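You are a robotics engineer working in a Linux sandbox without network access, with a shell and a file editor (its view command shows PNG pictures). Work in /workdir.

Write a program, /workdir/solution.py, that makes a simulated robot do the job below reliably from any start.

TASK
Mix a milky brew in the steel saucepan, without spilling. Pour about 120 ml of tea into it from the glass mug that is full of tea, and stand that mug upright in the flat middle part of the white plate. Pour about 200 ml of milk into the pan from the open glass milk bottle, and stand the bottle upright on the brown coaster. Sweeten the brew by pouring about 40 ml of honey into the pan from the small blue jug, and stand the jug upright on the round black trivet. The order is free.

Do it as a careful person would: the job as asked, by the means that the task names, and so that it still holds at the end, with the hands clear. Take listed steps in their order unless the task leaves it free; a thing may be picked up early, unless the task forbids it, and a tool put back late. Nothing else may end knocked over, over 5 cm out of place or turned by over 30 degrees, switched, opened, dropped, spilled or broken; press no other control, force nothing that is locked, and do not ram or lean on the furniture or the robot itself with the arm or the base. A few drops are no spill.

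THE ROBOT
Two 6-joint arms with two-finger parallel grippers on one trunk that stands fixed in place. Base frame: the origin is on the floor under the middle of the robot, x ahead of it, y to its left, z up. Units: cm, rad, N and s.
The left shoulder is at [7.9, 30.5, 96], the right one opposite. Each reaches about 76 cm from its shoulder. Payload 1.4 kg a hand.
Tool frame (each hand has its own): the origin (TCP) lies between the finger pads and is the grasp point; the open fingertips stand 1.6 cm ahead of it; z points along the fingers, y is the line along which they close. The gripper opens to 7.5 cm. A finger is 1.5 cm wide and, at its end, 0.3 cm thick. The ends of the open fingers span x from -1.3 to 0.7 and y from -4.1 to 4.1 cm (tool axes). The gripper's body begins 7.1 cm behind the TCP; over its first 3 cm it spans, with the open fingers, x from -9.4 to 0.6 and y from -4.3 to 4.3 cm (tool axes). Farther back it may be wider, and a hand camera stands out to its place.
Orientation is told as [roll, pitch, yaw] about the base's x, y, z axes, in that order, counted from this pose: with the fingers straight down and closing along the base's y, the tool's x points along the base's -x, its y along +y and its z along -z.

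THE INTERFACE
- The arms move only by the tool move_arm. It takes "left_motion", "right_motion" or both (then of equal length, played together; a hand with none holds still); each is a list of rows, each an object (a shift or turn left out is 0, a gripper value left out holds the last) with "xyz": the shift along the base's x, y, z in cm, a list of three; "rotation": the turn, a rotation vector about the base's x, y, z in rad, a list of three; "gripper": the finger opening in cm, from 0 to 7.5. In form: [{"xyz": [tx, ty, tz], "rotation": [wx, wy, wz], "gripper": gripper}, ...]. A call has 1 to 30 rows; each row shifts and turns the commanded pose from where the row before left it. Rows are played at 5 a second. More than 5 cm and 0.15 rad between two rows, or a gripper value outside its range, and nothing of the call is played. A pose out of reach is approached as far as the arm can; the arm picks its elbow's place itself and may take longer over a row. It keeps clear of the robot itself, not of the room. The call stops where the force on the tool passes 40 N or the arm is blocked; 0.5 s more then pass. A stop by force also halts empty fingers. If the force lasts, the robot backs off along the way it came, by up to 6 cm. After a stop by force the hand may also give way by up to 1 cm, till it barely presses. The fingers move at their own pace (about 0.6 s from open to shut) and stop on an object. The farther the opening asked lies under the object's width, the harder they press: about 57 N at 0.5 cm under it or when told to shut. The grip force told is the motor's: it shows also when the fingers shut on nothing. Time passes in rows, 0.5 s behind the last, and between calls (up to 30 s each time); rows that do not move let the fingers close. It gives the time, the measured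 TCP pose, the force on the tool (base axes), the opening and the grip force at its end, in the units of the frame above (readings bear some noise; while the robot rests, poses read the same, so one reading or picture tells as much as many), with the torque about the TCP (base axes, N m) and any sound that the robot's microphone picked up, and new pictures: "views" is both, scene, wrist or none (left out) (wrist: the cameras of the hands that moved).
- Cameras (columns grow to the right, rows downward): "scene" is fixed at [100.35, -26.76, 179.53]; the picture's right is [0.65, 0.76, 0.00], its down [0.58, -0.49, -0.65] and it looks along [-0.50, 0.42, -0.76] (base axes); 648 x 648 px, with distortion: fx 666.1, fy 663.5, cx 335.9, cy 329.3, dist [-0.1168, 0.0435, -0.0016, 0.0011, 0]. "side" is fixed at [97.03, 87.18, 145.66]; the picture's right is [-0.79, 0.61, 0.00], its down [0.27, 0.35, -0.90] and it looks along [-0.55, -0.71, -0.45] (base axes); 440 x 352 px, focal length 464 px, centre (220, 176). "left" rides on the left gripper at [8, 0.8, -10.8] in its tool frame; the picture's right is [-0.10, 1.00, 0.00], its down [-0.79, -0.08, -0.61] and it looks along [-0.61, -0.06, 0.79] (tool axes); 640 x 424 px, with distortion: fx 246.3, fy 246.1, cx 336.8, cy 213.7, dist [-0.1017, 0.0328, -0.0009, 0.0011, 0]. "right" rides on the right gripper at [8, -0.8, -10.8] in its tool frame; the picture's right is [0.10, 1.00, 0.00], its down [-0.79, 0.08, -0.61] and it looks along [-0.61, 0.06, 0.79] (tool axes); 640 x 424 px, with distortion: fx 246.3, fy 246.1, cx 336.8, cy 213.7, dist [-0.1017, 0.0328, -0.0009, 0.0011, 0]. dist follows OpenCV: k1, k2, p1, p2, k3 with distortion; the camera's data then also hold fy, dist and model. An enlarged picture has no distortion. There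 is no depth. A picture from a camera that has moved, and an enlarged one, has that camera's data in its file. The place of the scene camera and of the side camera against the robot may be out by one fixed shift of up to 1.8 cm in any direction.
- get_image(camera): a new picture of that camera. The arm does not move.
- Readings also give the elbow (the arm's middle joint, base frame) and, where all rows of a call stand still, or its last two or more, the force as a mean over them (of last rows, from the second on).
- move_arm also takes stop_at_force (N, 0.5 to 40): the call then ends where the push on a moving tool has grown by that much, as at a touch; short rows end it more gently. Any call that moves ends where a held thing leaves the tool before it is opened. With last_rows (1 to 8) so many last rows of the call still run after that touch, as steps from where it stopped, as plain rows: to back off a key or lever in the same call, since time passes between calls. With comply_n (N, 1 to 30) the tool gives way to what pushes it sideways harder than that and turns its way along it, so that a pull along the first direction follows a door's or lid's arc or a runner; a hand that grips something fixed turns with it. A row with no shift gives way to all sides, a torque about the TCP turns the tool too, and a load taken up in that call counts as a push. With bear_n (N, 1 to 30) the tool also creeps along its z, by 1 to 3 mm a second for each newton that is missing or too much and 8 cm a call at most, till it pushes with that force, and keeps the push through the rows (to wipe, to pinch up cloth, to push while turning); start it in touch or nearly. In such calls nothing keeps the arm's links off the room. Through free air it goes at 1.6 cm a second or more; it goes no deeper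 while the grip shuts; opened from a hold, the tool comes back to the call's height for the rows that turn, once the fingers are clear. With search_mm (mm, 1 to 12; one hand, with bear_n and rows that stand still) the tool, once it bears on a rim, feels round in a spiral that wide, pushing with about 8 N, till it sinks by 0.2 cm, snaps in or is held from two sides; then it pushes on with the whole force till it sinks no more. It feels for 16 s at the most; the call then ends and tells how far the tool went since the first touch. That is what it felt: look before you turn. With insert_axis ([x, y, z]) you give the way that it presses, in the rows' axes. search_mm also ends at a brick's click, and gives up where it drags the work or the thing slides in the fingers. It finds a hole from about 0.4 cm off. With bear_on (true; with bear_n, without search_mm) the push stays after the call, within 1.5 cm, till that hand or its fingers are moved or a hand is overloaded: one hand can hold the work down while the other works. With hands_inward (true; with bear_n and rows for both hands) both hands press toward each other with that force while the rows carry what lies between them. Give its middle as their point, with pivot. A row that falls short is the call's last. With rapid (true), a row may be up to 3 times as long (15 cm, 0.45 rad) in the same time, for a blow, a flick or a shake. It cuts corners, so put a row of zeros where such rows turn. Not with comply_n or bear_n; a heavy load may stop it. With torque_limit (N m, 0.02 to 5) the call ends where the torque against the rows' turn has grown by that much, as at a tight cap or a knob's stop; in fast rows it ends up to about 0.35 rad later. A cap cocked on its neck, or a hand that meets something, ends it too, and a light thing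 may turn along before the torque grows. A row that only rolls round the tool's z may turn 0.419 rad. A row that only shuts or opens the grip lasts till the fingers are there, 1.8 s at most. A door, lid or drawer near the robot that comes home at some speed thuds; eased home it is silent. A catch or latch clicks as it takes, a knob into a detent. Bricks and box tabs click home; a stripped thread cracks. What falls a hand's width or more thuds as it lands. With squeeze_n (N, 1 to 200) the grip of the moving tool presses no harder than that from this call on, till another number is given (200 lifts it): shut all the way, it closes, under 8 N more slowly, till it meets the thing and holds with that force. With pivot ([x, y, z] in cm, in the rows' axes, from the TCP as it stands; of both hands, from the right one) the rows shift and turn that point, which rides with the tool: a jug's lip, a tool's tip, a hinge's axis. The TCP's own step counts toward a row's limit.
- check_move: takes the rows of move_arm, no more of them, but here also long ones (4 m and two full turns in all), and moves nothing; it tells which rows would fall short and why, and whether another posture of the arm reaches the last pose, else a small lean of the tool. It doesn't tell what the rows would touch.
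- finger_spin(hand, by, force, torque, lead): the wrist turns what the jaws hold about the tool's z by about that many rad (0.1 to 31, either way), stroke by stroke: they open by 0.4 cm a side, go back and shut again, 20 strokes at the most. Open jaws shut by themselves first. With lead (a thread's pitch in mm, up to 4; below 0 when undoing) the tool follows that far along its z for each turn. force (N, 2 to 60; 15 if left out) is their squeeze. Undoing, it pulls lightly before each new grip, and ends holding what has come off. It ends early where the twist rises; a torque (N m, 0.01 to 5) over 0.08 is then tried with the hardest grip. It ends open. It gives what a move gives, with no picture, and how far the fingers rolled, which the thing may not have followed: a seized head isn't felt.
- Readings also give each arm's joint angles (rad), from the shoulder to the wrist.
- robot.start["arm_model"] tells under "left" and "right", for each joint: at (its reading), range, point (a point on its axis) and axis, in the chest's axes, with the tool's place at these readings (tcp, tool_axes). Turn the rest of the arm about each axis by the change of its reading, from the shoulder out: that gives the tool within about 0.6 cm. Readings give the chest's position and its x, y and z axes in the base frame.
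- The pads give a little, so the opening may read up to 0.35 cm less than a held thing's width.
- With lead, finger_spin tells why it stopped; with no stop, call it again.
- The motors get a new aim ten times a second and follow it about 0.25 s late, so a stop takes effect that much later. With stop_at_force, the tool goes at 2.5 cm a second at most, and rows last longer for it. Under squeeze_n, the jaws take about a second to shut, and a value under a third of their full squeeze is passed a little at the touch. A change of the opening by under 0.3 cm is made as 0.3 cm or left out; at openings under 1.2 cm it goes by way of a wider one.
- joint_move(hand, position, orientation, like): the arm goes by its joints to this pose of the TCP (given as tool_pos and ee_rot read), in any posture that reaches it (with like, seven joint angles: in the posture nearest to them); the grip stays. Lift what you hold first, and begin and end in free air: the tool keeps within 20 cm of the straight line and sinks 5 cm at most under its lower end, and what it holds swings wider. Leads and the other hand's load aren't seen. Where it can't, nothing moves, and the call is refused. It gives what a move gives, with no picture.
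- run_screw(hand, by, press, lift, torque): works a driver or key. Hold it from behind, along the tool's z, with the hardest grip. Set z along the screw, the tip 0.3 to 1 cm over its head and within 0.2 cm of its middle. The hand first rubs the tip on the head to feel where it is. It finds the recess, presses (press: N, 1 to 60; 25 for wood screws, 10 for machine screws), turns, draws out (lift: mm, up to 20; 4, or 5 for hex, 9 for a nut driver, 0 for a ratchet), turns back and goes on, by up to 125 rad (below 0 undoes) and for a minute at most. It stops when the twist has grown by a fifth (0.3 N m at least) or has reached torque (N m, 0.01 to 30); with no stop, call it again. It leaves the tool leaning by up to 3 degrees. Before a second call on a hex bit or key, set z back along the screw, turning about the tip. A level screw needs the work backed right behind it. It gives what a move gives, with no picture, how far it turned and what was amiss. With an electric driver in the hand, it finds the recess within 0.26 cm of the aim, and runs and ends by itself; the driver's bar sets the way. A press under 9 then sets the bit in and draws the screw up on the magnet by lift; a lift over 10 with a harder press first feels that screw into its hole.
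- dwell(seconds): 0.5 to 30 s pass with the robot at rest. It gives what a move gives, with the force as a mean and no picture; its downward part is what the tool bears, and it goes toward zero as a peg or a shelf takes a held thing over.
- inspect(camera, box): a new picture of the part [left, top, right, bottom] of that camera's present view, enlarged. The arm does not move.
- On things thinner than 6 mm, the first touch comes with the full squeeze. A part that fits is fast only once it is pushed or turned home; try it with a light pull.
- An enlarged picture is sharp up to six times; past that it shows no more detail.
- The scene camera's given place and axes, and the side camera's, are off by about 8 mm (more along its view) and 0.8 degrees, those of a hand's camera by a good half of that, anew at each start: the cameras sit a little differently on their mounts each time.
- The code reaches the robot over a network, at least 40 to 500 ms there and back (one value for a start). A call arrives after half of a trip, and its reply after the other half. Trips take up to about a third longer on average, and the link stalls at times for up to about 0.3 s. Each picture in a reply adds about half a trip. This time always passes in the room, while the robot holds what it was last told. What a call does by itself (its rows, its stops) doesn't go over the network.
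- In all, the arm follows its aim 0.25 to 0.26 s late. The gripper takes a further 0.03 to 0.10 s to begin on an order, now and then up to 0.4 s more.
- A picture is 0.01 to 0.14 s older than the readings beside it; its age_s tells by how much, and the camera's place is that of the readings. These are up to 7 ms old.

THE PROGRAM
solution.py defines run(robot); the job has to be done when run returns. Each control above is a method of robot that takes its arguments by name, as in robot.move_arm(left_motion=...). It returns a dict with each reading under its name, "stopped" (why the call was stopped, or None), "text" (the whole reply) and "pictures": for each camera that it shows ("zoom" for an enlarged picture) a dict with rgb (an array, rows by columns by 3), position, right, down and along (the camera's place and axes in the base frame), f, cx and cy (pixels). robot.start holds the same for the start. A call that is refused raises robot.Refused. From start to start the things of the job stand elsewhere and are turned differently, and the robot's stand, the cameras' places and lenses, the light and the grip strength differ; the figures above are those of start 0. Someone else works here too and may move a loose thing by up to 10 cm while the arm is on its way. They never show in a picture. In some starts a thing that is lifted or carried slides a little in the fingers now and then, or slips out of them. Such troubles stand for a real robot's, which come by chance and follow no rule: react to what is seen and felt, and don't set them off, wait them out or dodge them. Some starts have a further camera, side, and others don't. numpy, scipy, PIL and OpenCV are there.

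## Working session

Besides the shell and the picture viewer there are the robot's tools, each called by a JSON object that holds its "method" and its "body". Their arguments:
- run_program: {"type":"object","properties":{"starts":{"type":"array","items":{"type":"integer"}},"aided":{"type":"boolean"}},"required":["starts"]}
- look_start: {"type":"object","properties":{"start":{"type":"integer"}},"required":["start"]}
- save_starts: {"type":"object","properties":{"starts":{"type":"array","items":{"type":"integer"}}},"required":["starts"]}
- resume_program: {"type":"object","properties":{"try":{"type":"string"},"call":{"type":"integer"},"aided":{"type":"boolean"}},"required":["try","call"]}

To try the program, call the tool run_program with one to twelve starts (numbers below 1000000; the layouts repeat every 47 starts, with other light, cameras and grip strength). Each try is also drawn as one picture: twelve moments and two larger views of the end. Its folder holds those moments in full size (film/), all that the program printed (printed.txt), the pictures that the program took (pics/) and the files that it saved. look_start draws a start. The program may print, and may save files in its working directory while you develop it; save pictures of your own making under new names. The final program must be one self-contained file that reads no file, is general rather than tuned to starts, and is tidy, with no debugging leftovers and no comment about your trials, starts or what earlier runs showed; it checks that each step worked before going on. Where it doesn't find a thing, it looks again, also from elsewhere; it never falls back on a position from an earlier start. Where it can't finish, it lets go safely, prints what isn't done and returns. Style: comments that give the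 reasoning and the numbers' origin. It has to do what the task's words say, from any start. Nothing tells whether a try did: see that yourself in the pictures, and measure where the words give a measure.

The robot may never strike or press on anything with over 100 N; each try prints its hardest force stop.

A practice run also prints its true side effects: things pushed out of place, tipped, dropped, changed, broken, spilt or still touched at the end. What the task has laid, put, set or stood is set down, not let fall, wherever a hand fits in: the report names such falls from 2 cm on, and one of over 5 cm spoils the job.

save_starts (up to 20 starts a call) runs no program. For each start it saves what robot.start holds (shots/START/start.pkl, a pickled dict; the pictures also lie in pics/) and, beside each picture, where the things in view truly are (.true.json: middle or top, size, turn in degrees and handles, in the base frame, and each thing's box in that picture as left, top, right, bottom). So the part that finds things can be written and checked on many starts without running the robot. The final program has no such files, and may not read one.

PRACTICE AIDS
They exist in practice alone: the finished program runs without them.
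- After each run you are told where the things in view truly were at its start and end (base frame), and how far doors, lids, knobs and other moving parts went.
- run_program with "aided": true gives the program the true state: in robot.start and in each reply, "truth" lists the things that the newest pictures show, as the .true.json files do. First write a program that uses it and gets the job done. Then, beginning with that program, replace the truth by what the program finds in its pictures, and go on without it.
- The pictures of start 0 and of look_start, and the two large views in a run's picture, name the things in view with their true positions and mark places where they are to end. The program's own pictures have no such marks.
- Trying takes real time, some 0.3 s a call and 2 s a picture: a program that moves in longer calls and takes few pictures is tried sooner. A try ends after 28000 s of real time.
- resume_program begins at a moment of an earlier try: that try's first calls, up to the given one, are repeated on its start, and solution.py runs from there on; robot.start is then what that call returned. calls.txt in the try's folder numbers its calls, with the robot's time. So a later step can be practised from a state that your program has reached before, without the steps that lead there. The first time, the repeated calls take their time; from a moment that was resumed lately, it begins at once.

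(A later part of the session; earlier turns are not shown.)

View /workdir/viz/m.png

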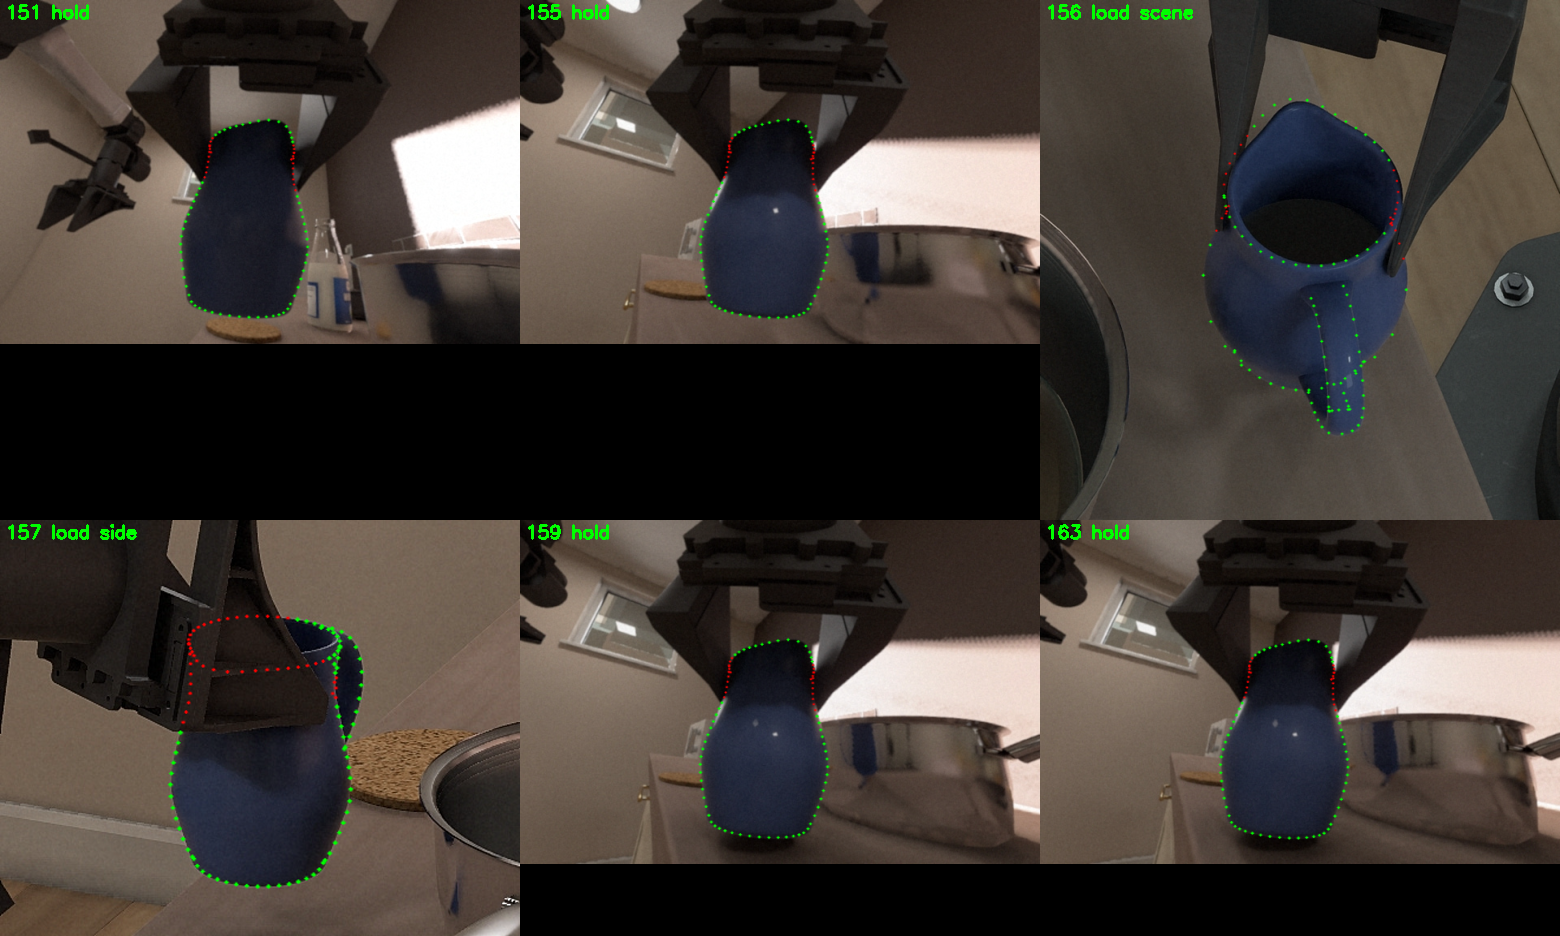

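```bash
cd /workdir/src; wc -l *.py; cat f_robot.py
```

```text
   108 a_head.py
   146 b_arm.py
   268 c_shapes.py
   425 d_vision.py
    71 d_x.py
   326 e_plan.py
   347 f_robot.py
   479 g_cook.py
  2170 total


# ---------------------------------------------------------------- driving the arms

EMPTY = 4.8   # fingers that have shut farther than this have lost their grip on any of the vessels
LEVER = 17.0  # a turn of the hand counts as the way of a point this far from its axis, cm
HEAVY = 5.5   # a load over this (N) bends the hand down by more than 9 degrees


def gap_between(a, b):
    """The shift and the turn (a rotation vector) that lead from pose `a` to pose `b`."""
    return b.p - a.p, turn_vector(b.R @ np.swapaxes(a.R, -1, -2))


class Arm:
    """One arm. Its joints are soft: a full bottle pulls the hand down by 6 cm. So each joint is
    commanded beyond its aim, by what the load will bend it and by a trim for its friction.
    `reading` and `command` are in the robot's terms; `pose` and `aim` are mended by what the
    hand's camera has shown of the reading's error."""

    def __init__(self, robot, hand):
        self.robot, self.hand = robot, hand
        self.offset, self.skew = np.zeros(3), np.eye(3)  # that error: base frame, tool frame
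        self.read(robot.start)
        self.aim = self.command = self.pose
        self.vessel = self.hold = self.lost = None  # `lost`: a vessel that slipped out, and its last pose
        self.weight, self.centre = 0.0, np.zeros(3)  # the load that the command allows for (N, tool frame)
        self.trim = np.zeros((2, 3))  # a shift and a turn

    def read(self, reply):
        axes = Rotation.from_euler("xyz", reply[f"{self.hand}_ee_rot"]).as_matrix() @ np.diag([-1.0, 1.0, -1.0])
        self.reading = Pose(np.array(reply[f"{self.hand}_tool_pos"], float), axes)
        self.opening = reply[f"{self.hand}_grip_width"]
        self.time = reply["time_s"]  # DEV

    @property
    def pose(self):
        return Pose(self.reading.p + self.offset, self.reading.R @ self.skew)

    def mend(self, twist, shift):
        """Takes note that the hand is truly turned by `twist` and shifted by `shift` from its pose."""
        own = turn(turn_vector(twist) @ self.pose.R)
        self.offset, self.skew = self.offset + shift, self.skew @ own
        self.aim = Pose(self.aim.p + shift, self.aim.R @ own)

    def mover(self):
        return Mover(self.hand, self.vessel, self.hold, self.opening)

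    def load(self):
        """The held vessel's pose."""
        return self.pose @ self.hold

    def angles(self, tool):
        return joint_angles(self.hand, Pose(tool.p - self.offset, tool.R @ self.skew.T))

    def commands_for(self, path, weights):
        path = Pose(path.p + self.trim[0], turn(self.trim[1]) @ path.R)
        angles = self.angles(path) - np.asarray(weights)[..., None] * sag(self.hand, path, self.centre)
        angles[..., 2] = np.maximum(angles[..., 2], FOREARM_BEND + 0.1)  # the elbow never quite straight
        return tool_pose(self.hand, np.clip(angles, LIMITS[0] + 0.005, LIMITS[1] - 0.005))

    def start_afresh(self):
        """Takes the command to be what holds the hand where it is."""
        self.trim = np.zeros((2, 3))
        self.command = self.commands_for(self.pose, self.weight)

    def play(self, rows):
        try:
            reply = self.robot.move_arm(**{f"{self.hand}_motion": rows})
        except self.robot.Refused as refusal:
            raise Trouble(f"the {self.hand} arm refused a move: {refusal}") from None
        self.read(reply)
        stopped = reply["stopped"] or ""
        if self.vessel and (self.opening < EMPTY or "left the tool" in stopped):
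            self.lost, self.vessel, self.weight = (self.vessel, self.load()), None, 0.0
        if stopped or "out of reach" in reply["text"]:  # either way the robot has cut the command short
            self.start_afresh()
        if stopped or self.lost:
            self.aim = self.pose
            raise Trouble(f"the {self.lost[0]} slipped out of the {self.hand} hand" if self.lost else stopped)

    def step_through(self, commands):
        """Plays one row for each of the commands. The robot rounds rows, so that is done here
        already, and each row makes up for the rounding of the last.
        The robot takes itself for blocked if a call ends too far from its command. Friction holds
        a quarter of the load, so under a heavy one the command is let down by that much at the end."""
        rows, commands = [], chain(commands)
        if self.weight > HEAVY:
            last = commands.at(-1)
            eased = joint_angles(self.hand, last) + 0.25 * self.weight * sag(self.hand, last, self.centre)
            commands = chain(commands, last, tool_pose(self.hand, eased))
        for command in zip(*commands):
            shift, twist = gap_between(self.command, Pose(*command))
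            shift *= min(1, 4.9 / (np.linalg.norm(shift) + 1e-9))
            twist *= min(1, 0.148 / (np.linalg.norm(twist) + 1e-9))
            shift, twist = shift.round(2), twist.round(4)
            rows.append({"xyz": shift.tolist(), "rotation": twist.tolist()})
            self.command = Pose(self.command.p + shift, turn(twist) @ self.command.R)
        self.play(rows)

    def drive(self, commands, pace):
        """Takes the command along a path at up to `pace` cm a row, easing in and out of each call."""
        path = chain(self.command, commands)
        shifts, turns = gap_between(path.at(slice(-1)), path.at(slice(1, None)))
        steps = np.maximum(np.linalg.norm(shifts, axis=1), LEVER * np.linalg.norm(turns, axis=1)) + 1e-6
        run = np.r_[0, np.cumsum(steps)]
        axes_at = Slerp(run, Rotation.from_matrix(path.R))
        stops = np.linspace(0, run[-1], int(run[-1] / (24 * pace)) + 2)
        for begin, end in zip(stops, stops[1:]):
            count = int((end - begin) / pace) + 4
            speeds = np.minimum(np.minimum(np.arange(count), np.arange(count)[::-1]) + 0.5, 3)
            at = np.minimum(begin + (end - begin) * np.cumsum(speeds) / speeds.sum(), run[-1])
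            self.step_through(Pose(np.stack([np.interp(at, run, column) for column in path.p.T], -1),
                                   axes_at(at).as_matrix()))

    def go(self, path, pace=2.4, keep_trim=False):
        """Moves the hand along a path of poses. The trim only holds for the last direction."""
        path = chain(path)
        self.aim, self.trim = path.at(-1), self.trim * keep_trim
        self.drive(self.commands_for(path, self.weight), pace)

    def settle(self, within=0.2, tries=4):
        """Trims the command until the hand reads its aim. Friction takes up to 3.5 cm and 4.5 degrees."""
        for _ in range(tries):
            missing = np.array(gap_between(self.pose, self.aim))
            if (np.linalg.norm(missing, axis=1) * [1, LEVER / 1.5]).max() < within:
                return
            trim = self.trim + 0.9 * missing
            self.trim = trim / np.maximum(np.linalg.norm(trim, axis=1) / [4.5, 6 * DEG], 1)[:, None]
            self.go(self.aim, 1.0, keep_trim=True)
        missing = np.linalg.norm(self.aim.p - self.pose.p)
        if missing > 2.0:
            self.go(self.pose, 1.0)
            raise Trouble(f"the {self.hand} hand stays {missing:.1f} cm short of its aim")

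    def borne(self):
        """The weight that bends the joints as they read now, give or take 0.7 N of friction."""
        give = sag(self.hand, self.pose, self.centre)
        return float(give @ (self.angles(self.pose) - joint_angles(self.hand, self.command)) / (give @ give))

    def grip(self, opening):
        self.play([{"gripper": float(opening)}, {}, {}, {}])

    def wait(self, seconds):
        self.read(self.robot.dwell(seconds=seconds))


# ---------------------------------------------------------------- looking

SURE = 0.7  # from this verdict of judge on, a thing counts as found; bare worktop gets under 0.4


def thing_screens(name, pose):
    """Balls that hide what the thing hides."""
    balls = SHAPES[name].balls
    return placed(balls + [0, 0, 0, 1.0] * (balls[:, 3:] == 0), pose)


class Eyes:
    """Takes pictures, with the cameras' errors mended and what hides things marked, and keeps
    the map `things`: the pose of each thing that stands on the worktop."""

    def __init__(self, robot, arms):
        self.robot, self.arms, self.things = robot, arms, {}
        self.settled = set()  # vessels that have been seen on their mats
        self.first = dict(robot.start["pictures"])
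        self.fixed = ["scene"]  # the fixed cameras that agree with the map
        self.mends = {name: upright(np.zeros(3)) for name in self.first}  # a hand's is in its tool frame
        self.whites = {name: worktop_tone(View(picture)) for name, picture in self.first.items() if name not in arms}
        self.first_readings = {hand: arm.reading for hand, arm in arms.items()}

    def _view(self, camera, picture, about, reading=None):
        mend = self.mends[camera]
        if camera in self.arms:
            mend = self.arms[camera].pose @ mend @ (reading or self.arms[camera].reading).inverse()
        view = View(picture, mend)
        view.white = self.whites.get(camera, view.white)
        return self.screened(view, about)

    def screened(self, view, about):
        """The view with all that may hide the thing `about` marked."""
        screens = [arm_screens(hand, arm.pose, arm.opening) for hand, arm in self.arms.items()]
        solid = dict(self.things, **{arm.vessel: arm.load() for arm in self.arms.values() if arm.vessel})
        screens += [thing_screens(name, pose) for name, pose in solid.items() if name != about and not SHAPES[name].flat]
        screens, view = np.vstack(screens), copy.copy(view)
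        # A camera can't be hidden by its own housing and stalk.
        view.screens = screens[np.linalg.norm(screens[:, :3] - view.eye, axis=1) > screens[:, 3] + 2.5]
        return view

    def expected(self, camera, about=None):
        """The camera as it stands now, without taking a picture: to tell what it would see."""
        return self._view(camera, self.first[camera], about, self.first_readings.get(camera))

    def shows(self, camera, name):
        return shown(self.expected(camera, name), SHAPES[name], self.things[name])

    def wide(self, camera, about=None):
        return self._view(camera, self.robot.get_image(camera=camera)["pictures"][camera], about)

    def close(self, camera, name, pose, margin, turned=False):
        """An enlarged picture of the thing at that pose, however it is `turned`, with `margin` cm round it."""
        points = (pose @ upright(np.zeros(3), AZIMUTHS * turned)).carry(SHAPES[name].balls[:, :3]).reshape(-1, 3)
        points = (points + margin * np.vstack([np.eye(3), -np.eye(3)])[:, None]).reshape(-1, 3)
        reply = self.robot.inspect(camera=camera, box=self.expected(camera).box_round(points))
        return self._view(camera, reply["pictures"]["zoom"], name)

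    def height_at(self, name, place):
        """The height at which the thing stands there: a vessel may stand on its mat."""
        job = JOBS.get(name)
        if job and job.mat in self.things and np.hypot(*(place - self.things[job.mat].p)[:2]) < SHAPES[job.mat].width:
            return COUNTER + job.seat
        return COUNTER

    def verify(self, camera, name, guess, across):
        """The thing's pose by an enlarged picture, and how sure that is."""
        view, shape = self.close(camera, name, guess, across + 1, True), SHAPES[name]
        pose, sure = pinpoint(view, shape, guess, across, 0.015, turned=name != "mug")  # whose handle is too faint
        keep("verify " + camera, view, name, pose, sure=sure)  # DEV
        return stood(view, shape, pose, self.height_at(name, pose.p)), sure

    def search(self, view, camera, name, around=None):
        """Looks for the thing all over the worktop within reach, or up to 12 cm `around` a pose.
        The likeliest places in the wide picture are checked in enlarged ones. Gives its pose or None."""
        view, best = self.screened(view, name), (None, SURE)
        places = grid([40, 54, 68, 82], np.arange(-63, 78, 14), [COUNTER])
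        if around is not None:
            places = grid([-6.5, 6.5], [-6.5, 6.5], [COUNTER]) + around.p * [1, 1, 0]
        tiles = [upright(place, 0.0 if around is None else azimuth_of(around.R[:, 0])) for place in places]
        others = without(self.things, name, *[job.mat for vessel, job in JOBS.items() if vessel == name],
                         *[vessel for vessel, job in JOBS.items() if job.mat == name])
        for guess in candidates(view, SHAPES[name], tiles, grid(span(7, 0.5), span(7, 0.5), [0]), 0.3, 4, others):
            if shown(view, SHAPES[name], guess) > 0.4:
                best = max(best, self.verify(camera, name, guess, 1.5), key=lambda pair: pair[1])
            if best[1] > SURE + 0.2:
                break
        return best[0]

    def search_missing(self, camera):
        """The things that stand out most come first, as each one found rules its place out."""
        held = [arm.vessel for arm in self.arms.values()]
        missing = [name for name in ("trivet", "plate", "pan", "jug", "bottle", "coaster", "mug")
                   if name not in self.things and name not in held]
        view = self.wide(camera) if missing else None
        for name in missing:
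            found = self.search(view, camera, name)
            if found is not None:
                self.things[name] = found

    def resected(self, view, tilt):
        """The turn and shift by which the view's camera is truly off, going by the things on the map."""
        seen = {}
        for name, pose in self.things.items():
            own = self.screened(view, name)
            if shown(own, SHAPES[name], pose) > 0.4:
                found, sure = locate(own, SHAPES[name], pose, 6, tilt)
                if sure > SURE:
                    seen[name] = found
        print("resect by", list(seen))  # DEV
        keep("resect", view, None, None, seen={n: tuple(p) for n, p in seen.items()}, things={n: tuple(p) for n, p in self.things.items()})  # DEV
        return resect(view, seen, self.things) if len(seen) >= 3 else None

    def calibrate_hand(self, arm):
        """Mends the camera's mount by the fingers and the hand's axes by the things. Gives the
        shift of the map against the arm's reading, or None if too few things are in view."""
        arm.mend(arm.reading.R @ arm.pose.R.T, -arm.offset)
        self.mends[arm.hand] = upright(np.zeros(3))
        picture = self.robot.get_image(camera=arm.hand)["pictures"][arm.hand]
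        self.whites[arm.hand] = worktop_tone(self._view(arm.hand, picture, None))
        self.mends[arm.hand] = mount_error(View(picture), arm.pose)
        view = self._view(arm.hand, picture, None)
        error = self.resected(view, 0.05)
        if error is None:
            return None
        twist, shift = error
        print("hand", arm.hand, turn_vector(twist) / DEG, shift, view.eye - arm.pose.p)  # DEV
        arm.mend(twist, shift + (np.eye(3) - twist) @ (view.eye - arm.pose.p))
        return shift

    def calibrate_side(self):
        if "side" in self.first and "side" not in self.fixed:
            view = self.wide("side")
            error = self.resected(view, 0.015)
            if error is not None:
                twist, shift = error
                self.mends["side"] = Pose(view.eye + shift - twist @ view.eye, twist)
                self.fixed.append("side")

    def shift_map(self, by):
        for name, pose in self.things.items():
            self.things[name] = pose.shifted(by)
        for camera in self.fixed:
            self.mends[camera] = self.mends[camera].shifted(by)
        for arm in self.arms.values():
            arm.mend(np.eye(3), by)

    def face(self, name, cameras):
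        """Settles how the thing is turned. Glass may mislead one view, so the views' scores are summed."""
        shape, pose = SHAPES[name], self.things[name]
        turns = all_round(shape)
        scores = np.zeros(len(turns))
        for camera in cameras:
            if self.shows(camera, name) > 0.4:
                view = self.close(camera, name, pose, 2.5, True)
                found, sure = locate(view, shape, pose, 1.5, 0.015)
                if sure > SURE - 0.15:
                    scores += turn_scores(view, shape, Pose(found.p, pose.R), turns)
        self.things[name] = pose @ upright(np.zeros(3), turns[scores.argmax()])

    def confirm(self, name):
        """Looks at where a vessel that was just put down truly stands."""
        for camera in self.fixed:
            if self.shows(camera, name) > 0.4:
                found, sure = self.verify(camera, name, self.things[name], 2.0)
                print("confirm", name, camera, found.p - self.things[name].p, wrap(azimuth_of(found.R[:, 0]) - azimuth_of(self.things[name].R[:, 0])) / DEG, round(sure, 2))  # DEV
                if sure > SURE - 0.15:
                    self.things[name] = found
                    return

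    def refresh(self):
        """Checks the map against the fixed cameras. Gives the things that aren't where they were;
        those that aren't found nearby are taken off the map."""
        views, changed = {}, []
        for name, pose in list(self.things.items()):
            shares = {camera: self.shows(camera, name) for camera in self.fixed}
            camera = next((camera for camera in shares if shares[camera] > 0.5), "scene")
            if shares[camera] < 0.35 or name in self.settled:
                continue
            views[camera] = views.get(camera) or self.wide(camera)
            view = self.screened(views[camera], name)
            found, sure = follow(view, SHAPES[name], pose, grid(span(1, 0.1), span(1, 0.1), [0]),
                                 [0.2, 0.2, 0.01, 0.005, 0.005, 0.03], details=not SHAPES[name].glass)
            if sure > SURE and aside(view, found.p, pose.p) < 0.6:
                continue
            print("doubt", name, camera, round(sure, 2), found.p - pose.p, round(self.shows(camera, name), 2))  # DEV
            found, sure = self.verify(camera, name, pose, 1.5)
            if sure < SURE - 0.1:
                # A thing that is half hidden or faintly there stays, unless it shows somewhere else.
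                found = self.search(view, camera, name, pose) or (pose if sure > 0.45 or shares[camera] < 0.6 else None)
            print("  found", found and (found.p - pose.p, round(wrap(azimuth_of(found.R[:, 0]) - azimuth_of(pose.R[:, 0])) / DEG)), round(sure, 2))  # DEV
            if found is None:
                del self.things[name]
            elif aside(view, found.p, pose.p) > 1.0 or (name == "pan" and found.R[:, 0] @ pose.R[:, 0] < np.cos(5 * DEG)):
                self.things[name] = found
            else:
                continue
            changed.append(name)
        return changed
```

```bash
cd /workdir/src; cat g_cook.py
```

```text
# ---------------------------------------------------------------- the job

CLOSE_SURE = 0.4  # SURE for a hand's camera at close range, where glass shows few edges
ERRANDS = 16      # in all; seven do when nothing goes wrong
TROUBLES = 12     # after so many it gives up
LOOKOUTS = (-8 * DEG, -24 * DEG, 10 * DEG)  # swings of the arm, one after the other if a thing isn't found


class Cook:
    def __init__(self, robot):
        self.arms = {hand: Arm(robot, hand) for hand in SIDE}
        self.eyes = Eyes(robot, self.arms)
        self.things = self.eyes.things
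        self.first_places = {}
        self.full, self.left = {}, {}  # what each vessel held before its pour, and holds now, ml
        self.honey_top = None          # the tilt that pours the right amount of honey
        self.poured = set()
        self.failures = []  # grasps that went wrong
        self.errand = None
        self.origin = self.stand = None  # where its vessel was taken, and where it is taken or put now
        self.setbacks = 0                # since it was taken
        self.loose = 0.0                 # the opening at which it has slid too far

    # ------------------------------------------------------------ getting about

    def fold(self, arm):
        """Takes the arm from its first pose to behind the worktop's edge. The fingers may stand
        close to the things, so they first go straight back at their own height."""
        out = hanging(arm.hand, SIDE[arm.hand] * azimuth_of(arm.pose.p - shoulder(arm.hand))).p
        arm.go(chain(Pose(np.r_[out[:2], arm.pose.p[2]], arm.pose.R), Pose(out, arm.pose.R)))
        arm.go(sweep(arm.hand, arm.aim, hanging(arm.hand, PARKED)))

    def travel(self, arm, end, watch=True):
        """Goes to that pose, and checks after each leg that no one has moved anything."""
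        if self.is_parked(arm):
            arm.go(sweep(arm.hand, arm.aim, lookout(arm.hand)))
        mover = arm.mover()
        legs, safe = mover.route(arm.aim, end, self.things, max(0.6 - 0.25 * self.setbacks, 0.1))
        print("travel", mover.dev, len(legs))  # DEV
        if watch and not safe:
            raise Trouble(f"the {arm.hand} arm finds no clear way")
        for leg in legs:
            arm.go(leg, 2.4 if arm.vessel is None else 1.6)
            moved = watch and self.eyes.refresh()
            if moved:
                raise Trouble(f"not where it was: {', '.join(moved)}")

    @staticmethod
    def is_parked(arm):
        return np.linalg.norm(arm.aim.p - hanging(arm.hand, PARKED).p) < 8

    def park(self, arm):
        if not self.is_parked(arm):
            self.travel(arm, lookout(arm.hand), watch=False)
            arm.go(sweep(arm.hand, arm.aim, hanging(arm.hand, PARKED)))

    def survey(self):
        """Completes the map, and brings it and all cameras into line with the arms' readings."""
        eyes = self.eyes
        for swing in LOOKOUTS:
            eyes.search_missing("scene")
            for arm in self.arms.values():
                arm.go(sweep(arm.hand, arm.aim, lookout(arm.hand, swing)))
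            shifts = [shift for shift in map(eyes.calibrate_hand, self.arms.values()) if shift is not None]
            if shifts:
                eyes.shift_map(-np.mean(shifts, 0) * [1, 1, 0])
            eyes.calibrate_side()
            for camera in eyes.fixed + list(SIDE):
                eyes.search_missing(camera)
            for name in self.things:
                if not SHAPES[name].flat and name not in eyes.settled:
                    eyes.face(name, ["scene", *SIDE])
            for arm in self.arms.values():
                self.park(arm)
            if len(self.things) == len(SHAPES):
                break
        self.first_places = {**self.things, **self.first_places}

    # ------------------------------------------------------------ taking

    def aim_at(self, arm, name):
        """Finds the vessel from where the hand will come at it. It stands upright where the map has
        it, so what the hand's camera sees otherwise is the error of the arm's reading."""
        shape, pose, tilt = SHAPES[name], self.things[name], 0.05
        if shape.glass:  # its faint outline tells the lean poorly; the room behind it mostly does better
            twist, tilt = plumb(self.eyes.wide(arm.hand)), 0.03
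            print("plumb", None if twist is None else turn_vector(twist) / DEG)  # DEV
            if twist is not None:
                arm.mend(twist, np.zeros(3))
                tilt = 0.005
        view = self.eyes.close(arm.hand, name, pose, 2.5)
        found, sure = locate(view, shape, pose, 2.5, 0.005 if shape.labels else tilt)
        if shape.labels:
            found, sure = by_labels(view, shape, faced(view, shape, found), 2.0, 15 * DEG, tilt)
        keep("aim", view, name, found, sure=sure)  # DEV
        print("aim", found.p - pose.p, found.R[:2, 2] / DEG, wrap(azimuth_of(found.R[:, 0]) - azimuth_of(pose.R[:, 0])) / DEG, round(sure, 2))  # DEV
        if sure < CLOSE_SURE:
            raise Trouble(f"the {arm.hand} hand doesn't see the {name} before it")
        twist = turn(np.cross(found.R[:, 2], UP))
        arm.mend(twist, pose.p - arm.pose.p - twist @ (found.p - arm.pose.p))
        if name != "mug":  # whose clear handle shows better from above
            self.things[name] = upright(pose.p, azimuth_of(found.R[:, 0]))
            if shape.spout and np.linalg.norm(turn_vector(self.things[name].R @ pose.R.T)) > 8 * DEG:
                raise Trouble(f"the {name} is turned otherwise than it seemed")

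    def home_in(self, arm, name):
        """The same from nearer by, for the shift alone."""
        shape, pose = SHAPES[name], self.things[name]
        view = self.eyes.close(arm.hand, name, pose, 0.8)
        if shape.labels:
            found, sure = by_labels(view, shape, pose, 0.8, 6 * DEG, 0.005)
        else:
            found, sure = follow(view, shape, pose, grid(*[span(0.6, 0.1)] * 3), [0.3] * 3 + [0.01, 0.01, 0.05])
        keep("home", view, name, found, sure=sure)  # DEV
        print("home", found.p - pose.p, found.R[:2, 2] / DEG, round(sure, 2))  # DEV
        if sure < CLOSE_SURE:
            raise Trouble(f"the {arm.hand} hand has lost sight of the {name}")
        arm.mend(np.eye(3), middle_of(shape, pose) - middle_of(shape, found))

    def take(self, grasp):
        arm, name, shape = self.arms[grasp.hand], grasp.vessel, SHAPES[grasp.vessel]
        self.eyes.settled.discard(name)
        stand = best_stand(grasp, self.things[name], self.things, [JOBS[name].mat])
        self.stand, self.origin, self.setbacks = stand, stand.pose, 0
        goal = grasp.mover().tool_for(stand.pose)
        above = goal.shifted(grasp.grip.drop * UP)
        away = slides(above, stand.way).at(0).p - above.p
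        self.travel(arm, above.shifted(away))
        arm.settle(0.4)
        self.aim_at(arm, name)
        stops = [(above.shifted(share * away), 0.2) for share in (0.8, 0.4, 0.0)]
        stops += [(goal.shifted(share * grasp.grip.drop * UP), 0.12) for share in (0.8, 0.4, 0.0) if grasp.grip.drop]
        for stop, within in stops:
            arm.go(stop, 1.0, keep_trim=True)
            arm.settle(within)
            self.home_in(arm, name)
        arm.go(goal, 1.0, keep_trim=True)
        arm.settle()
        self.shut_on(arm, grasp)
        arm.weight = JOBS[name].weight(self.left.get(name))
        arm.go(arm.aim, 0.8)
        arm.go(slides(arm.aim, stand.lift).at(slice(None, None, -1)), 0.8)
        self.see_hold(arm)

    def shut_on(self, arm, grasp):
        """Shuts the fingers. Their opening tells whether they hold the vessel where they should."""
        name, shape = grasp.vessel, SHAPES[grasp.vessel]
        arm.grip(0)
        print("shut", name, arm.opening)  # DEV
        low, high, forward, up = grasp.grip.amiss or (0, 0, 0, 0)
        if low < arm.opening < high:
            arm.grip(OPEN)
            arm.go(arm.aim.shifted(forward * heading(azimuth_of(arm.aim.R[:, 2])) + up * UP), 0.5, keep_trim=True)
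            arm.settle(0.1, 2)
            arm.grip(0)
            print("shut again", name, arm.opening)  # DEV
        self.loose = min(grasp.grip.loose, arm.opening - 0.1)
        if abs(arm.opening - grasp.grip.width) > 0.7:
            raise Trouble(f"the fingers shut to {arm.opening} cm on the {name}")
        hold = arm.pose.inverse() @ self.things.pop(name)
        axis = hold.p + grasp.grip.height * hold.R[:, 2]
        arm.vessel, arm.hold = name, hold.shifted(-axis * [0, 1, 0])  # the pads have centred it
        arm.centre = arm.hold.carry(shape.centre[None])[0]
        self.hold0 = arm.hold  # DEV
        self.see_hold(arm)

    def see_hold(self, arm):
        """Takes note of how the vessel has slid in the fingers. Gives the picture."""
        name, shape, view = arm.vessel, SHAPES[arm.vessel], self.eyes.wide(arm.hand, arm.vessel)
        arm.hold = self.errand.grasp.grip.mended(arm.hold, arm.opening)
        hold = self.hold0  # DEV
        if shape.labels:
            found, sure = by_labels(view, shape, arm.load(), 1.5, 10 * DEG, 0.025)
            arm.hold = arm.pose.inverse() @ found if sure > CLOSE_SURE else arm.hold
            print("hold", name, arm.hold.p - hold.p, turn_vector(arm.hold.R @ hold.R.T) / DEG, round(sure, 2), arm.opening)  # DEV
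        elif shape.glass:
            arm.hold = arm.hold.shifted(-slid_down(view, shape, arm.load()) * arm.hold.R[:, 2])
            print("hold", name, round((hold.p - arm.hold.p) @ hold.R[:, 2], 2), np.round(slid_down.dev, 2), arm.opening)  # DEV
        else:
            arm.hold = swung(view, shape, arm.pose, arm.hold)
            print("hold", name, arm.hold.p - hold.p, turn_vector(arm.hold.R @ hold.R.T) / DEG, np.round(swung.dev, 2), arm.opening)  # DEV
        arm.centre = arm.hold.carry(shape.centre[None])[0]
        keep("hold", view, name, arm.load(), w=arm.opening, tool=tuple(arm.pose), t=arm.time)  # DEV
        return view

    def sight_load(self, arm):
        """Mends the arm's reading under its load. The room behind a glass vessel tells the hand's lean.
        Each fixed camera tells the vessel's place across its line of sight, to 0.4 cm; the reading
        itself is good to 2 cm, and to 0.6 cm in height."""
        name, shape, aim = arm.vessel, SHAPES[arm.vessel], arm.aim
        view = self.see_hold(arm)
        twist = plumb(self.eyes.screened(view, None)) if shape.glass else None
        print("plumb held", None if twist is None else turn_vector(twist) / DEG)  # DEV
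        if twist is not None:
            arm.mend(twist, np.zeros(3))
        load = arm.load()
        middle, weights, pull = middle_of(shape, load), np.diag(np.array([2.0, 2.0, 0.6]) ** -2), np.zeros(3)
        for camera in self.eyes.fixed:
            if shown(self.eyes.expected(camera, name), shape, load) > 0.4:
                view = self.eyes.close(camera, name, load, 3)
                found, sure = pinpoint(view, shape, load, 2.0, 0.04)
                keep("load " + camera, view, arm.vessel, found, sure=sure, load=tuple(load))  # DEV
                print("load", camera, middle_of(shape, found) - middle, found.R[:2, 2] / DEG, load.R[:2, 2] / DEG, round(sure, 2))  # DEV
                if sure > SURE - 0.1:
                    sight = unit(middle - view.eye)
                    across = (np.eye(3) - np.outer(sight, sight)) / 0.4 ** 2
                    weights, pull = weights + across, pull + across @ (middle_of(shape, found) - middle)
        print("load shift", np.linalg.solve(weights, pull))  # DEV
        arm.mend(np.eye(3), np.linalg.solve(weights, pull))
        arm.go(aim, 0.8, keep_trim=True)

    # ------------------------------------------------------------ pouring

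    def pour(self, arm):
        name = arm.vessel
        self.see_hold(arm)
        pour = plan_pour(self.errand.grasp._replace(hold=arm.hold), self.things)
        print("pour", name, round(pour.worth, 2))  # DEV
        if pour.worth < -1:
            self.take_back()
            raise Trouble(f"held like this, the {name} can't be tilted over the pan")
        self.travel(arm, arm.mover().tool_for(pour.vessel_at(pour.tilts[0])))
        arm.settle(0.4)
        self.sight_load(arm)
        try:
            (self.pour_by_level if SHAPES[name].glass else self.pour_honey)(arm, pour)
        except Trouble:
            if arm.vessel:
                self.lean(arm, pour, np.arccos(min(arm.load().R[2, 2], 1)), pour.tilts[0])
            raise
        self.poured.add(name)

    def check_hold(self, arm, pour):
        """Makes sure that the pour can go on with the vessel as it now sits in the fingers."""
        if arm.opening < self.loose:
            self.take_back()
            raise Trouble(f"the {arm.vessel} has slid too far in the fingers, and is to be taken anew")
        mover = arm.mover()
        if mover.clearance(mover.tool_for(pour.vessel_at(pour.tilts)), self.things) < min(pour.worth, 0) - 1.5:
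            raise Trouble(f"the {arm.vessel} has swung in the fingers, and needs another way of pouring")

    def take_back(self):
        """Changes the errand: the vessel is to go back to where it came from."""
        self.errand = self.errand._replace(pours=False, rest_at=self.origin)

    def lean(self, arm, pour, start, end):
        """Tilts the vessel at leisure, within the range in which nothing runs out."""
        arm.go(arm.mover().tool_for(pour.vessel_at(np.linspace(start, end, 9))), 1.8)
        arm.settle(0.4, 3)

    def tip(self, arm, pour, tilts, volume):
        """Tilts the vessel to each of `tilts`, one a row, while it empties down to `volume`."""
        path = arm.mover().tool_for(pour.vessel_at(np.asarray(tilts)))
        weights = np.linspace(arm.weight, JOBS[arm.vessel].weight(volume), len(tilts))
        arm.aim, arm.weight = path.at(-1), weights[-1]
        arm.step_through(arm.commands_for(path, weights))

    def gauge(self, arm, expected, doubt):
        """What the upright vessel holds, ml, given what it should hold and how doubtful that is."""
        arm.wait(1.0)
        view = self.see_hold(arm)
        volume = liquid_volume(view, SHAPES[arm.vessel], arm.load(), expected, doubt)
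        keep("gauge", view, arm.vessel, arm.load(), expected=expected, doubt=doubt, volume=volume)  # DEV
        print("gauge", arm.vessel, round(expected), volume and round(volume), np.round(liquid_volume.dev, 2))  # DEV
        return volume

    def pour_by_level(self, arm, pour):
        """Pours in portions. The vessel's shape tells the tilt that leaves a given amount in it, but
        the hand's true tilt is some degrees off, and a degree is 7 ml of tea or 16 ml of milk. So a
        little over half is poured first, and the level after it tells how far off the tilt is."""
        name, shape, job = arm.vessel, SHAPES[arm.vessel], JOBS[arm.vessel]
        tilts = np.arange(110, 30, -0.5) * DEG
        stays = shape.retained(tilts)
        ready, rate, bias = {"mug": (42, 1.5, 0.0), "bottle": (70, 0.8, 1.0)}[name] * np.array(DEG)
        held = self.left.get(name, job.usual)
        self.left[name] = self.gauge(arm, held, 0.25 * job.millilitres if name in self.full else 0.05 * job.usual) or held
        goal = self.full.setdefault(name, self.left[name]) - job.millilitres
        for _ in range(4):
            held = self.left[name]
            if held - goal < 0.08 * job.millilitres:
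                break
            expected = max(goal + 0.03 * (held - goal), held - 0.55 * job.millilitres if held - goal > 0.8 * job.millilitres else 0)
            top = min(np.interp(expected, stays, tilts) + bias, (job.steepest + 8) * DEG)
            self.check_hold(arm, pour)
            self.lean(arm, pour, pour.tilts[0], ready)
            self.left[name] = expected
            # A brisk tilt makes a stream that leaves the lip instead of running down the wall.
            self.tip(arm, pour, np.r_[np.linspace(ready, top - 10 * rate, 4)[1:], top - rate * np.arange(10)[::-1], top, top], expected)
            print("top", name, round(top / DEG, 1), "read", round(np.arccos(arm.load().R[2, 2]) / DEG, 1))  # DEV
            self.tip(arm, pour, top - np.array([4, 11, 18, 25, 30, 33]) * DEG, expected)
            self.lean(arm, pour, top - 33 * DEG, pour.tilts[0])
            self.left[name] = self.gauge(arm, expected, 0.25 * job.millilitres) or expected
            arm.weight = job.weight(self.left[name])
            bias = top - np.interp(self.left[name], stays, tilts) + 2 * DEG * (held - self.left[name] < 5)
        say(name, round(self.full[name]), "->", round(self.full[name] - self.left[name]), "bias", round(bias / DEG, 1), end="; ")  # DEV

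    def tilt_till_honey_shows(self, arm, pour):
        """Tilts the jug in steps of 2 degrees. Gives the tilt at which honey first filled 0.3 square cm
        of the spout, and the tilt reached. The first two pictures tell what shows without honey."""
        tilts, areas = np.arange(53, 74, 2) * DEG, []
        self.lean(arm, pour, pour.tilts[0], tilts[0] - 2 * DEG)
        for tilt in tilts:
            self.tip(arm, pour, [tilt] * 3, JOBS["jug"].usual)
            areas.append(amber_area(self.see_hold(arm), arm.load()))
            print("amber", round(tilt / DEG), round(np.arccos(arm.load().R[2, 2]) / DEG, 1), round(areas[-1], 2))  # DEV
            enough = max(areas[:2]) + 0.3
            if areas[-1] > enough:
                return np.interp(enough, areas[-2:], [tilt - 2 * DEG, tilt]), tilt
        return tilts[-1], tilts[-1]

    def pour_honey(self, arm, pour):
        """The jug hides its level, so it is tilted until honey shows in its spout. The first 4 degrees
        beyond that bring the honey over the lip, and each further one pours 2.5 ml."""
        name, job = arm.vessel, JOBS[arm.vessel]
        self.check_hold(arm, pour)
        if self.honey_top is None:
            onset, start = self.tilt_till_honey_shows(arm, pour)
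            self.honey_top = onset + (4 + job.millilitres / 2.5) * DEG
        else:
            start = job.dry * DEG
            self.lean(arm, pour, pour.tilts[0], start)
        top, self.left[name] = self.honey_top, job.usual - job.millilitres
        self.tip(arm, pour, np.linspace(start, top, 10)[1:], job.usual - job.millilitres / 2)
        for _ in range(2):
            arm.wait(1.5)
            self.see_hold(arm)
            self.tip(arm, pour, [top] * 3, self.left[name])
        print("top jug", round(top / DEG, 1), "read", round(np.arccos(arm.load().R[2, 2]) / DEG, 1))  # DEV
        say("jug top", round(top / DEG, 1), end="; ")  # DEV
        self.tip(arm, pour, top - np.arange(1, 7) * 4 * DEG, self.left[name])
        arm.wait(2.0)  # the last thread of honey breaks off
        self.lean(arm, pour, top - 24 * DEG, pour.tilts[0])

    # ------------------------------------------------------------ putting down

    def put(self, arm):
        name, job, rest_at = arm.vessel, JOBS[arm.vessel], self.errand.rest_at
        self.see_hold(arm)
        grasp = self.errand.grasp._replace(hold=arm.hold)
        self.stand = stand = plan_on_mat(grasp, self.things) if rest_at is None else best_stand(grasp, rest_at, self.things)
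        print("put", name, stand.pose.p, round(stand.worth, 2))  # DEV
        self.travel(arm, slides(grasp.mover().tool_for(stand.pose), stand.lift).at(0))
        arm.settle(0.4)
        self.sight_load(arm)
        goal = arm.mover().tool_for(stand.pose)
        arm.go(chain(slides(goal, stand.lift).at(slice(1, -1)), goal.shifted(0.8 * UP)), 0.8)
        arm.settle(0.25)
        # The hand stops making up for the weight as it sinks, so whatever is below takes it over.
        path, weights = line(arm.aim, goal.shifted(-0.7 * UP), 10), np.linspace(1.3, 0, 10).clip(0, 1) * arm.weight
        arm.aim, arm.weight = path.at(-1), 0.0
        arm.step_through(arm.commands_for(path, weights))
        load = arm.load()
        print("down", load.p - stand.pose.p, load.R[:2, 2] / DEG, round(arm.borne(), 1))  # DEV
        # A vessel that has slid down in the fingers touches early, and one that has slid up late.
        if not -1.5 < load.p[2] - stand.pose.p[2] < 2.0 + 0.5 * self.setbacks:
            arm.weight = job.weight(self.left.get(name))
            raise Trouble(f"the {name} came down {load.p[2] - stand.pose.p[2]:.1f} cm off the height of its place")
        arm.go(arm.pose, 0.5)
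        self.things[name] = upright(np.r_[load.p[:2], stand.pose.p[2]], azimuth_of(load.R[:, 0]))
        arm.vessel = None
        self.withdraw(arm)
        self.eyes.confirm(name)
        if self.on_mat(name):
            self.eyes.settled.add(name)

    def withdraw(self, arm):
        """Opens the hand, draws it off the way that was planned for this grip, and parks the arm."""
        arm.weight = 0.0
        arm.grip(OPEN)
        above = arm.aim.shifted(self.errand.grasp.grip.drop * UP)
        arm.go(slides(above, self.stand.way).at(slice(None, None, -1)), 1.0)
        self.park(arm)

    # ------------------------------------------------------------ the course of the job

    def on_mat(self, name):
        job = JOBS[name]
        return (name in self.things and job.mat in self.things
                and np.hypot(*(self.things[name].p - self.things[job.mat].p)[:2]) < job.leeway + 2.0)

    def unfinished(self):
        return [name for name in JOBS if name not in self.poured or not self.on_mat(name)]

    def preference(self, grasp):
        """What counts for a grasp besides room: that it hasn't failed, and shows the liquid's level."""
        failed = sum(other.hand == grasp.hand and np.allclose(other.hold.R, grasp.hold.R) for other in self.failures)
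        bare = np.mean(~SHAPES[grasp.vessel].labelled(azimuth_of(grasp.eye()) + span(55 * DEG, 5 * DEG), 5.0, 0.3))
        return -0.3 * failed - (0.0 if grasp.vessel in self.poured else 4 * max(0.2 - bare, 0))

    def choose(self):
        """The next errand: in the order of JOBS, unless a vessel is hemmed in and another isn't."""
        # The strip of worktop that the jug first stands in is bare, and so are the vessels' first places.
        spots = [pose.p * [1, 1, 0] + COUNTER * UP for name, pose in self.first_places.items() if name in JOBS]
        errands = []
        for name in self.unfinished():
            if {name, "pan", JOBS[name].mat} <= set(self.things):
                strip = self.first_places.get("jug", self.things[name]).p + grid([0], span(24, 6), [0])
                errands.append(plan_errand(name, self.things, name not in self.poured, np.vstack([strip, *spots]), self.preference))
                e = errands[-1]  # DEV
                print("errand", name, round(e.worth, 2), e.grasp.hand, e.grasp.grip.height, e.pours, e.rest_at and e.rest_at.p)  # DEV
                if errands[-1].tightest() > -0.3:
                    break
        return max((errand for errand in errands if errand.tightest() > -0.9), key=Errand.tightest, default=None)

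    def holder(self):
        return next((arm for arm in self.arms.values() if arm.vessel), None)

    def recover(self):
        """After trouble, a vessel that is still held stays so, but after the third setback it is to
        go back. Empty hands draw off, and the map is made anew."""
        if self.holder():
            self.setbacks += 1
            if self.setbacks > 2:
                self.take_back()
            for camera in self.eyes.fixed:
                self.eyes.search_missing(camera)
            return
        name = None
        if self.errand:
            arm, name = self.arms[self.errand.grasp.hand], self.errand.grasp.vessel
            if arm.lost:  # it is looked for below where it was
                load, arm.lost = arm.lost[1], None
                self.things[name] = upright(np.r_[load.p[:2], self.eyes.height_at(name, load.p)], azimuth_of(load.R[:, 0]))
            self.failures.append(self.errand.grasp)
            if arm.opening < OPEN - 0.3 or (name in self.things and np.hypot(*(self.things[name].p - arm.pose.p)[:2]) < 6):
                self.withdraw(arm)
        for arm in self.arms.values():
            if len(self.things) < len(SHAPES) and not self.is_parked(arm):
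                arm.go(arm.aim.shifted(max(lookout(arm.hand).p[2] - arm.aim.p[2], 0) * UP))  # above whatever is lost
            self.park(arm)
        if name in self.things:
            self.eyes.confirm(name)
        self.eyes.refresh()
        self.survey()

    def run_errand(self):
        """Carries on with the vessel in hand, or takes the next. Tells whether there was one."""
        arm = self.holder()
        if arm is None:
            if self.eyes.refresh() and len(self.things) < len(SHAPES):
                self.survey()
            self.errand = self.choose()
            if self.errand is None:
                return False
            arm = self.arms[self.errand.grasp.hand]
            self.take(self.errand.grasp)
        if self.errand.pours and arm.vessel not in self.poured:
            self.pour(arm)
        self.put(arm)
        return True

    def begin(self):
        for arm in self.arms.values():
            self.fold(arm)
        self.survey()

    def work(self):
        prepare, errands, troubles = self.begin, 0, 0
        while (errands < ERRANDS and troubles < TROUBLES) or (self.holder() and troubles < TROUBLES + 4):
            if troubles >= TROUBLES:
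                self.take_back()
            try:
                if prepare:
                    prepare()
                prepare = None
                if not self.run_errand():
                    break
                errands += 1
            except Trouble as trouble:
                say("Trouble:", trouble)  # DEV
                prepare, troubles = self.recover, troubles + 1
        for name in self.unfinished():
            say("Not done:", name)  # DEV


def run(robot):
    Cook(robot).work()
```

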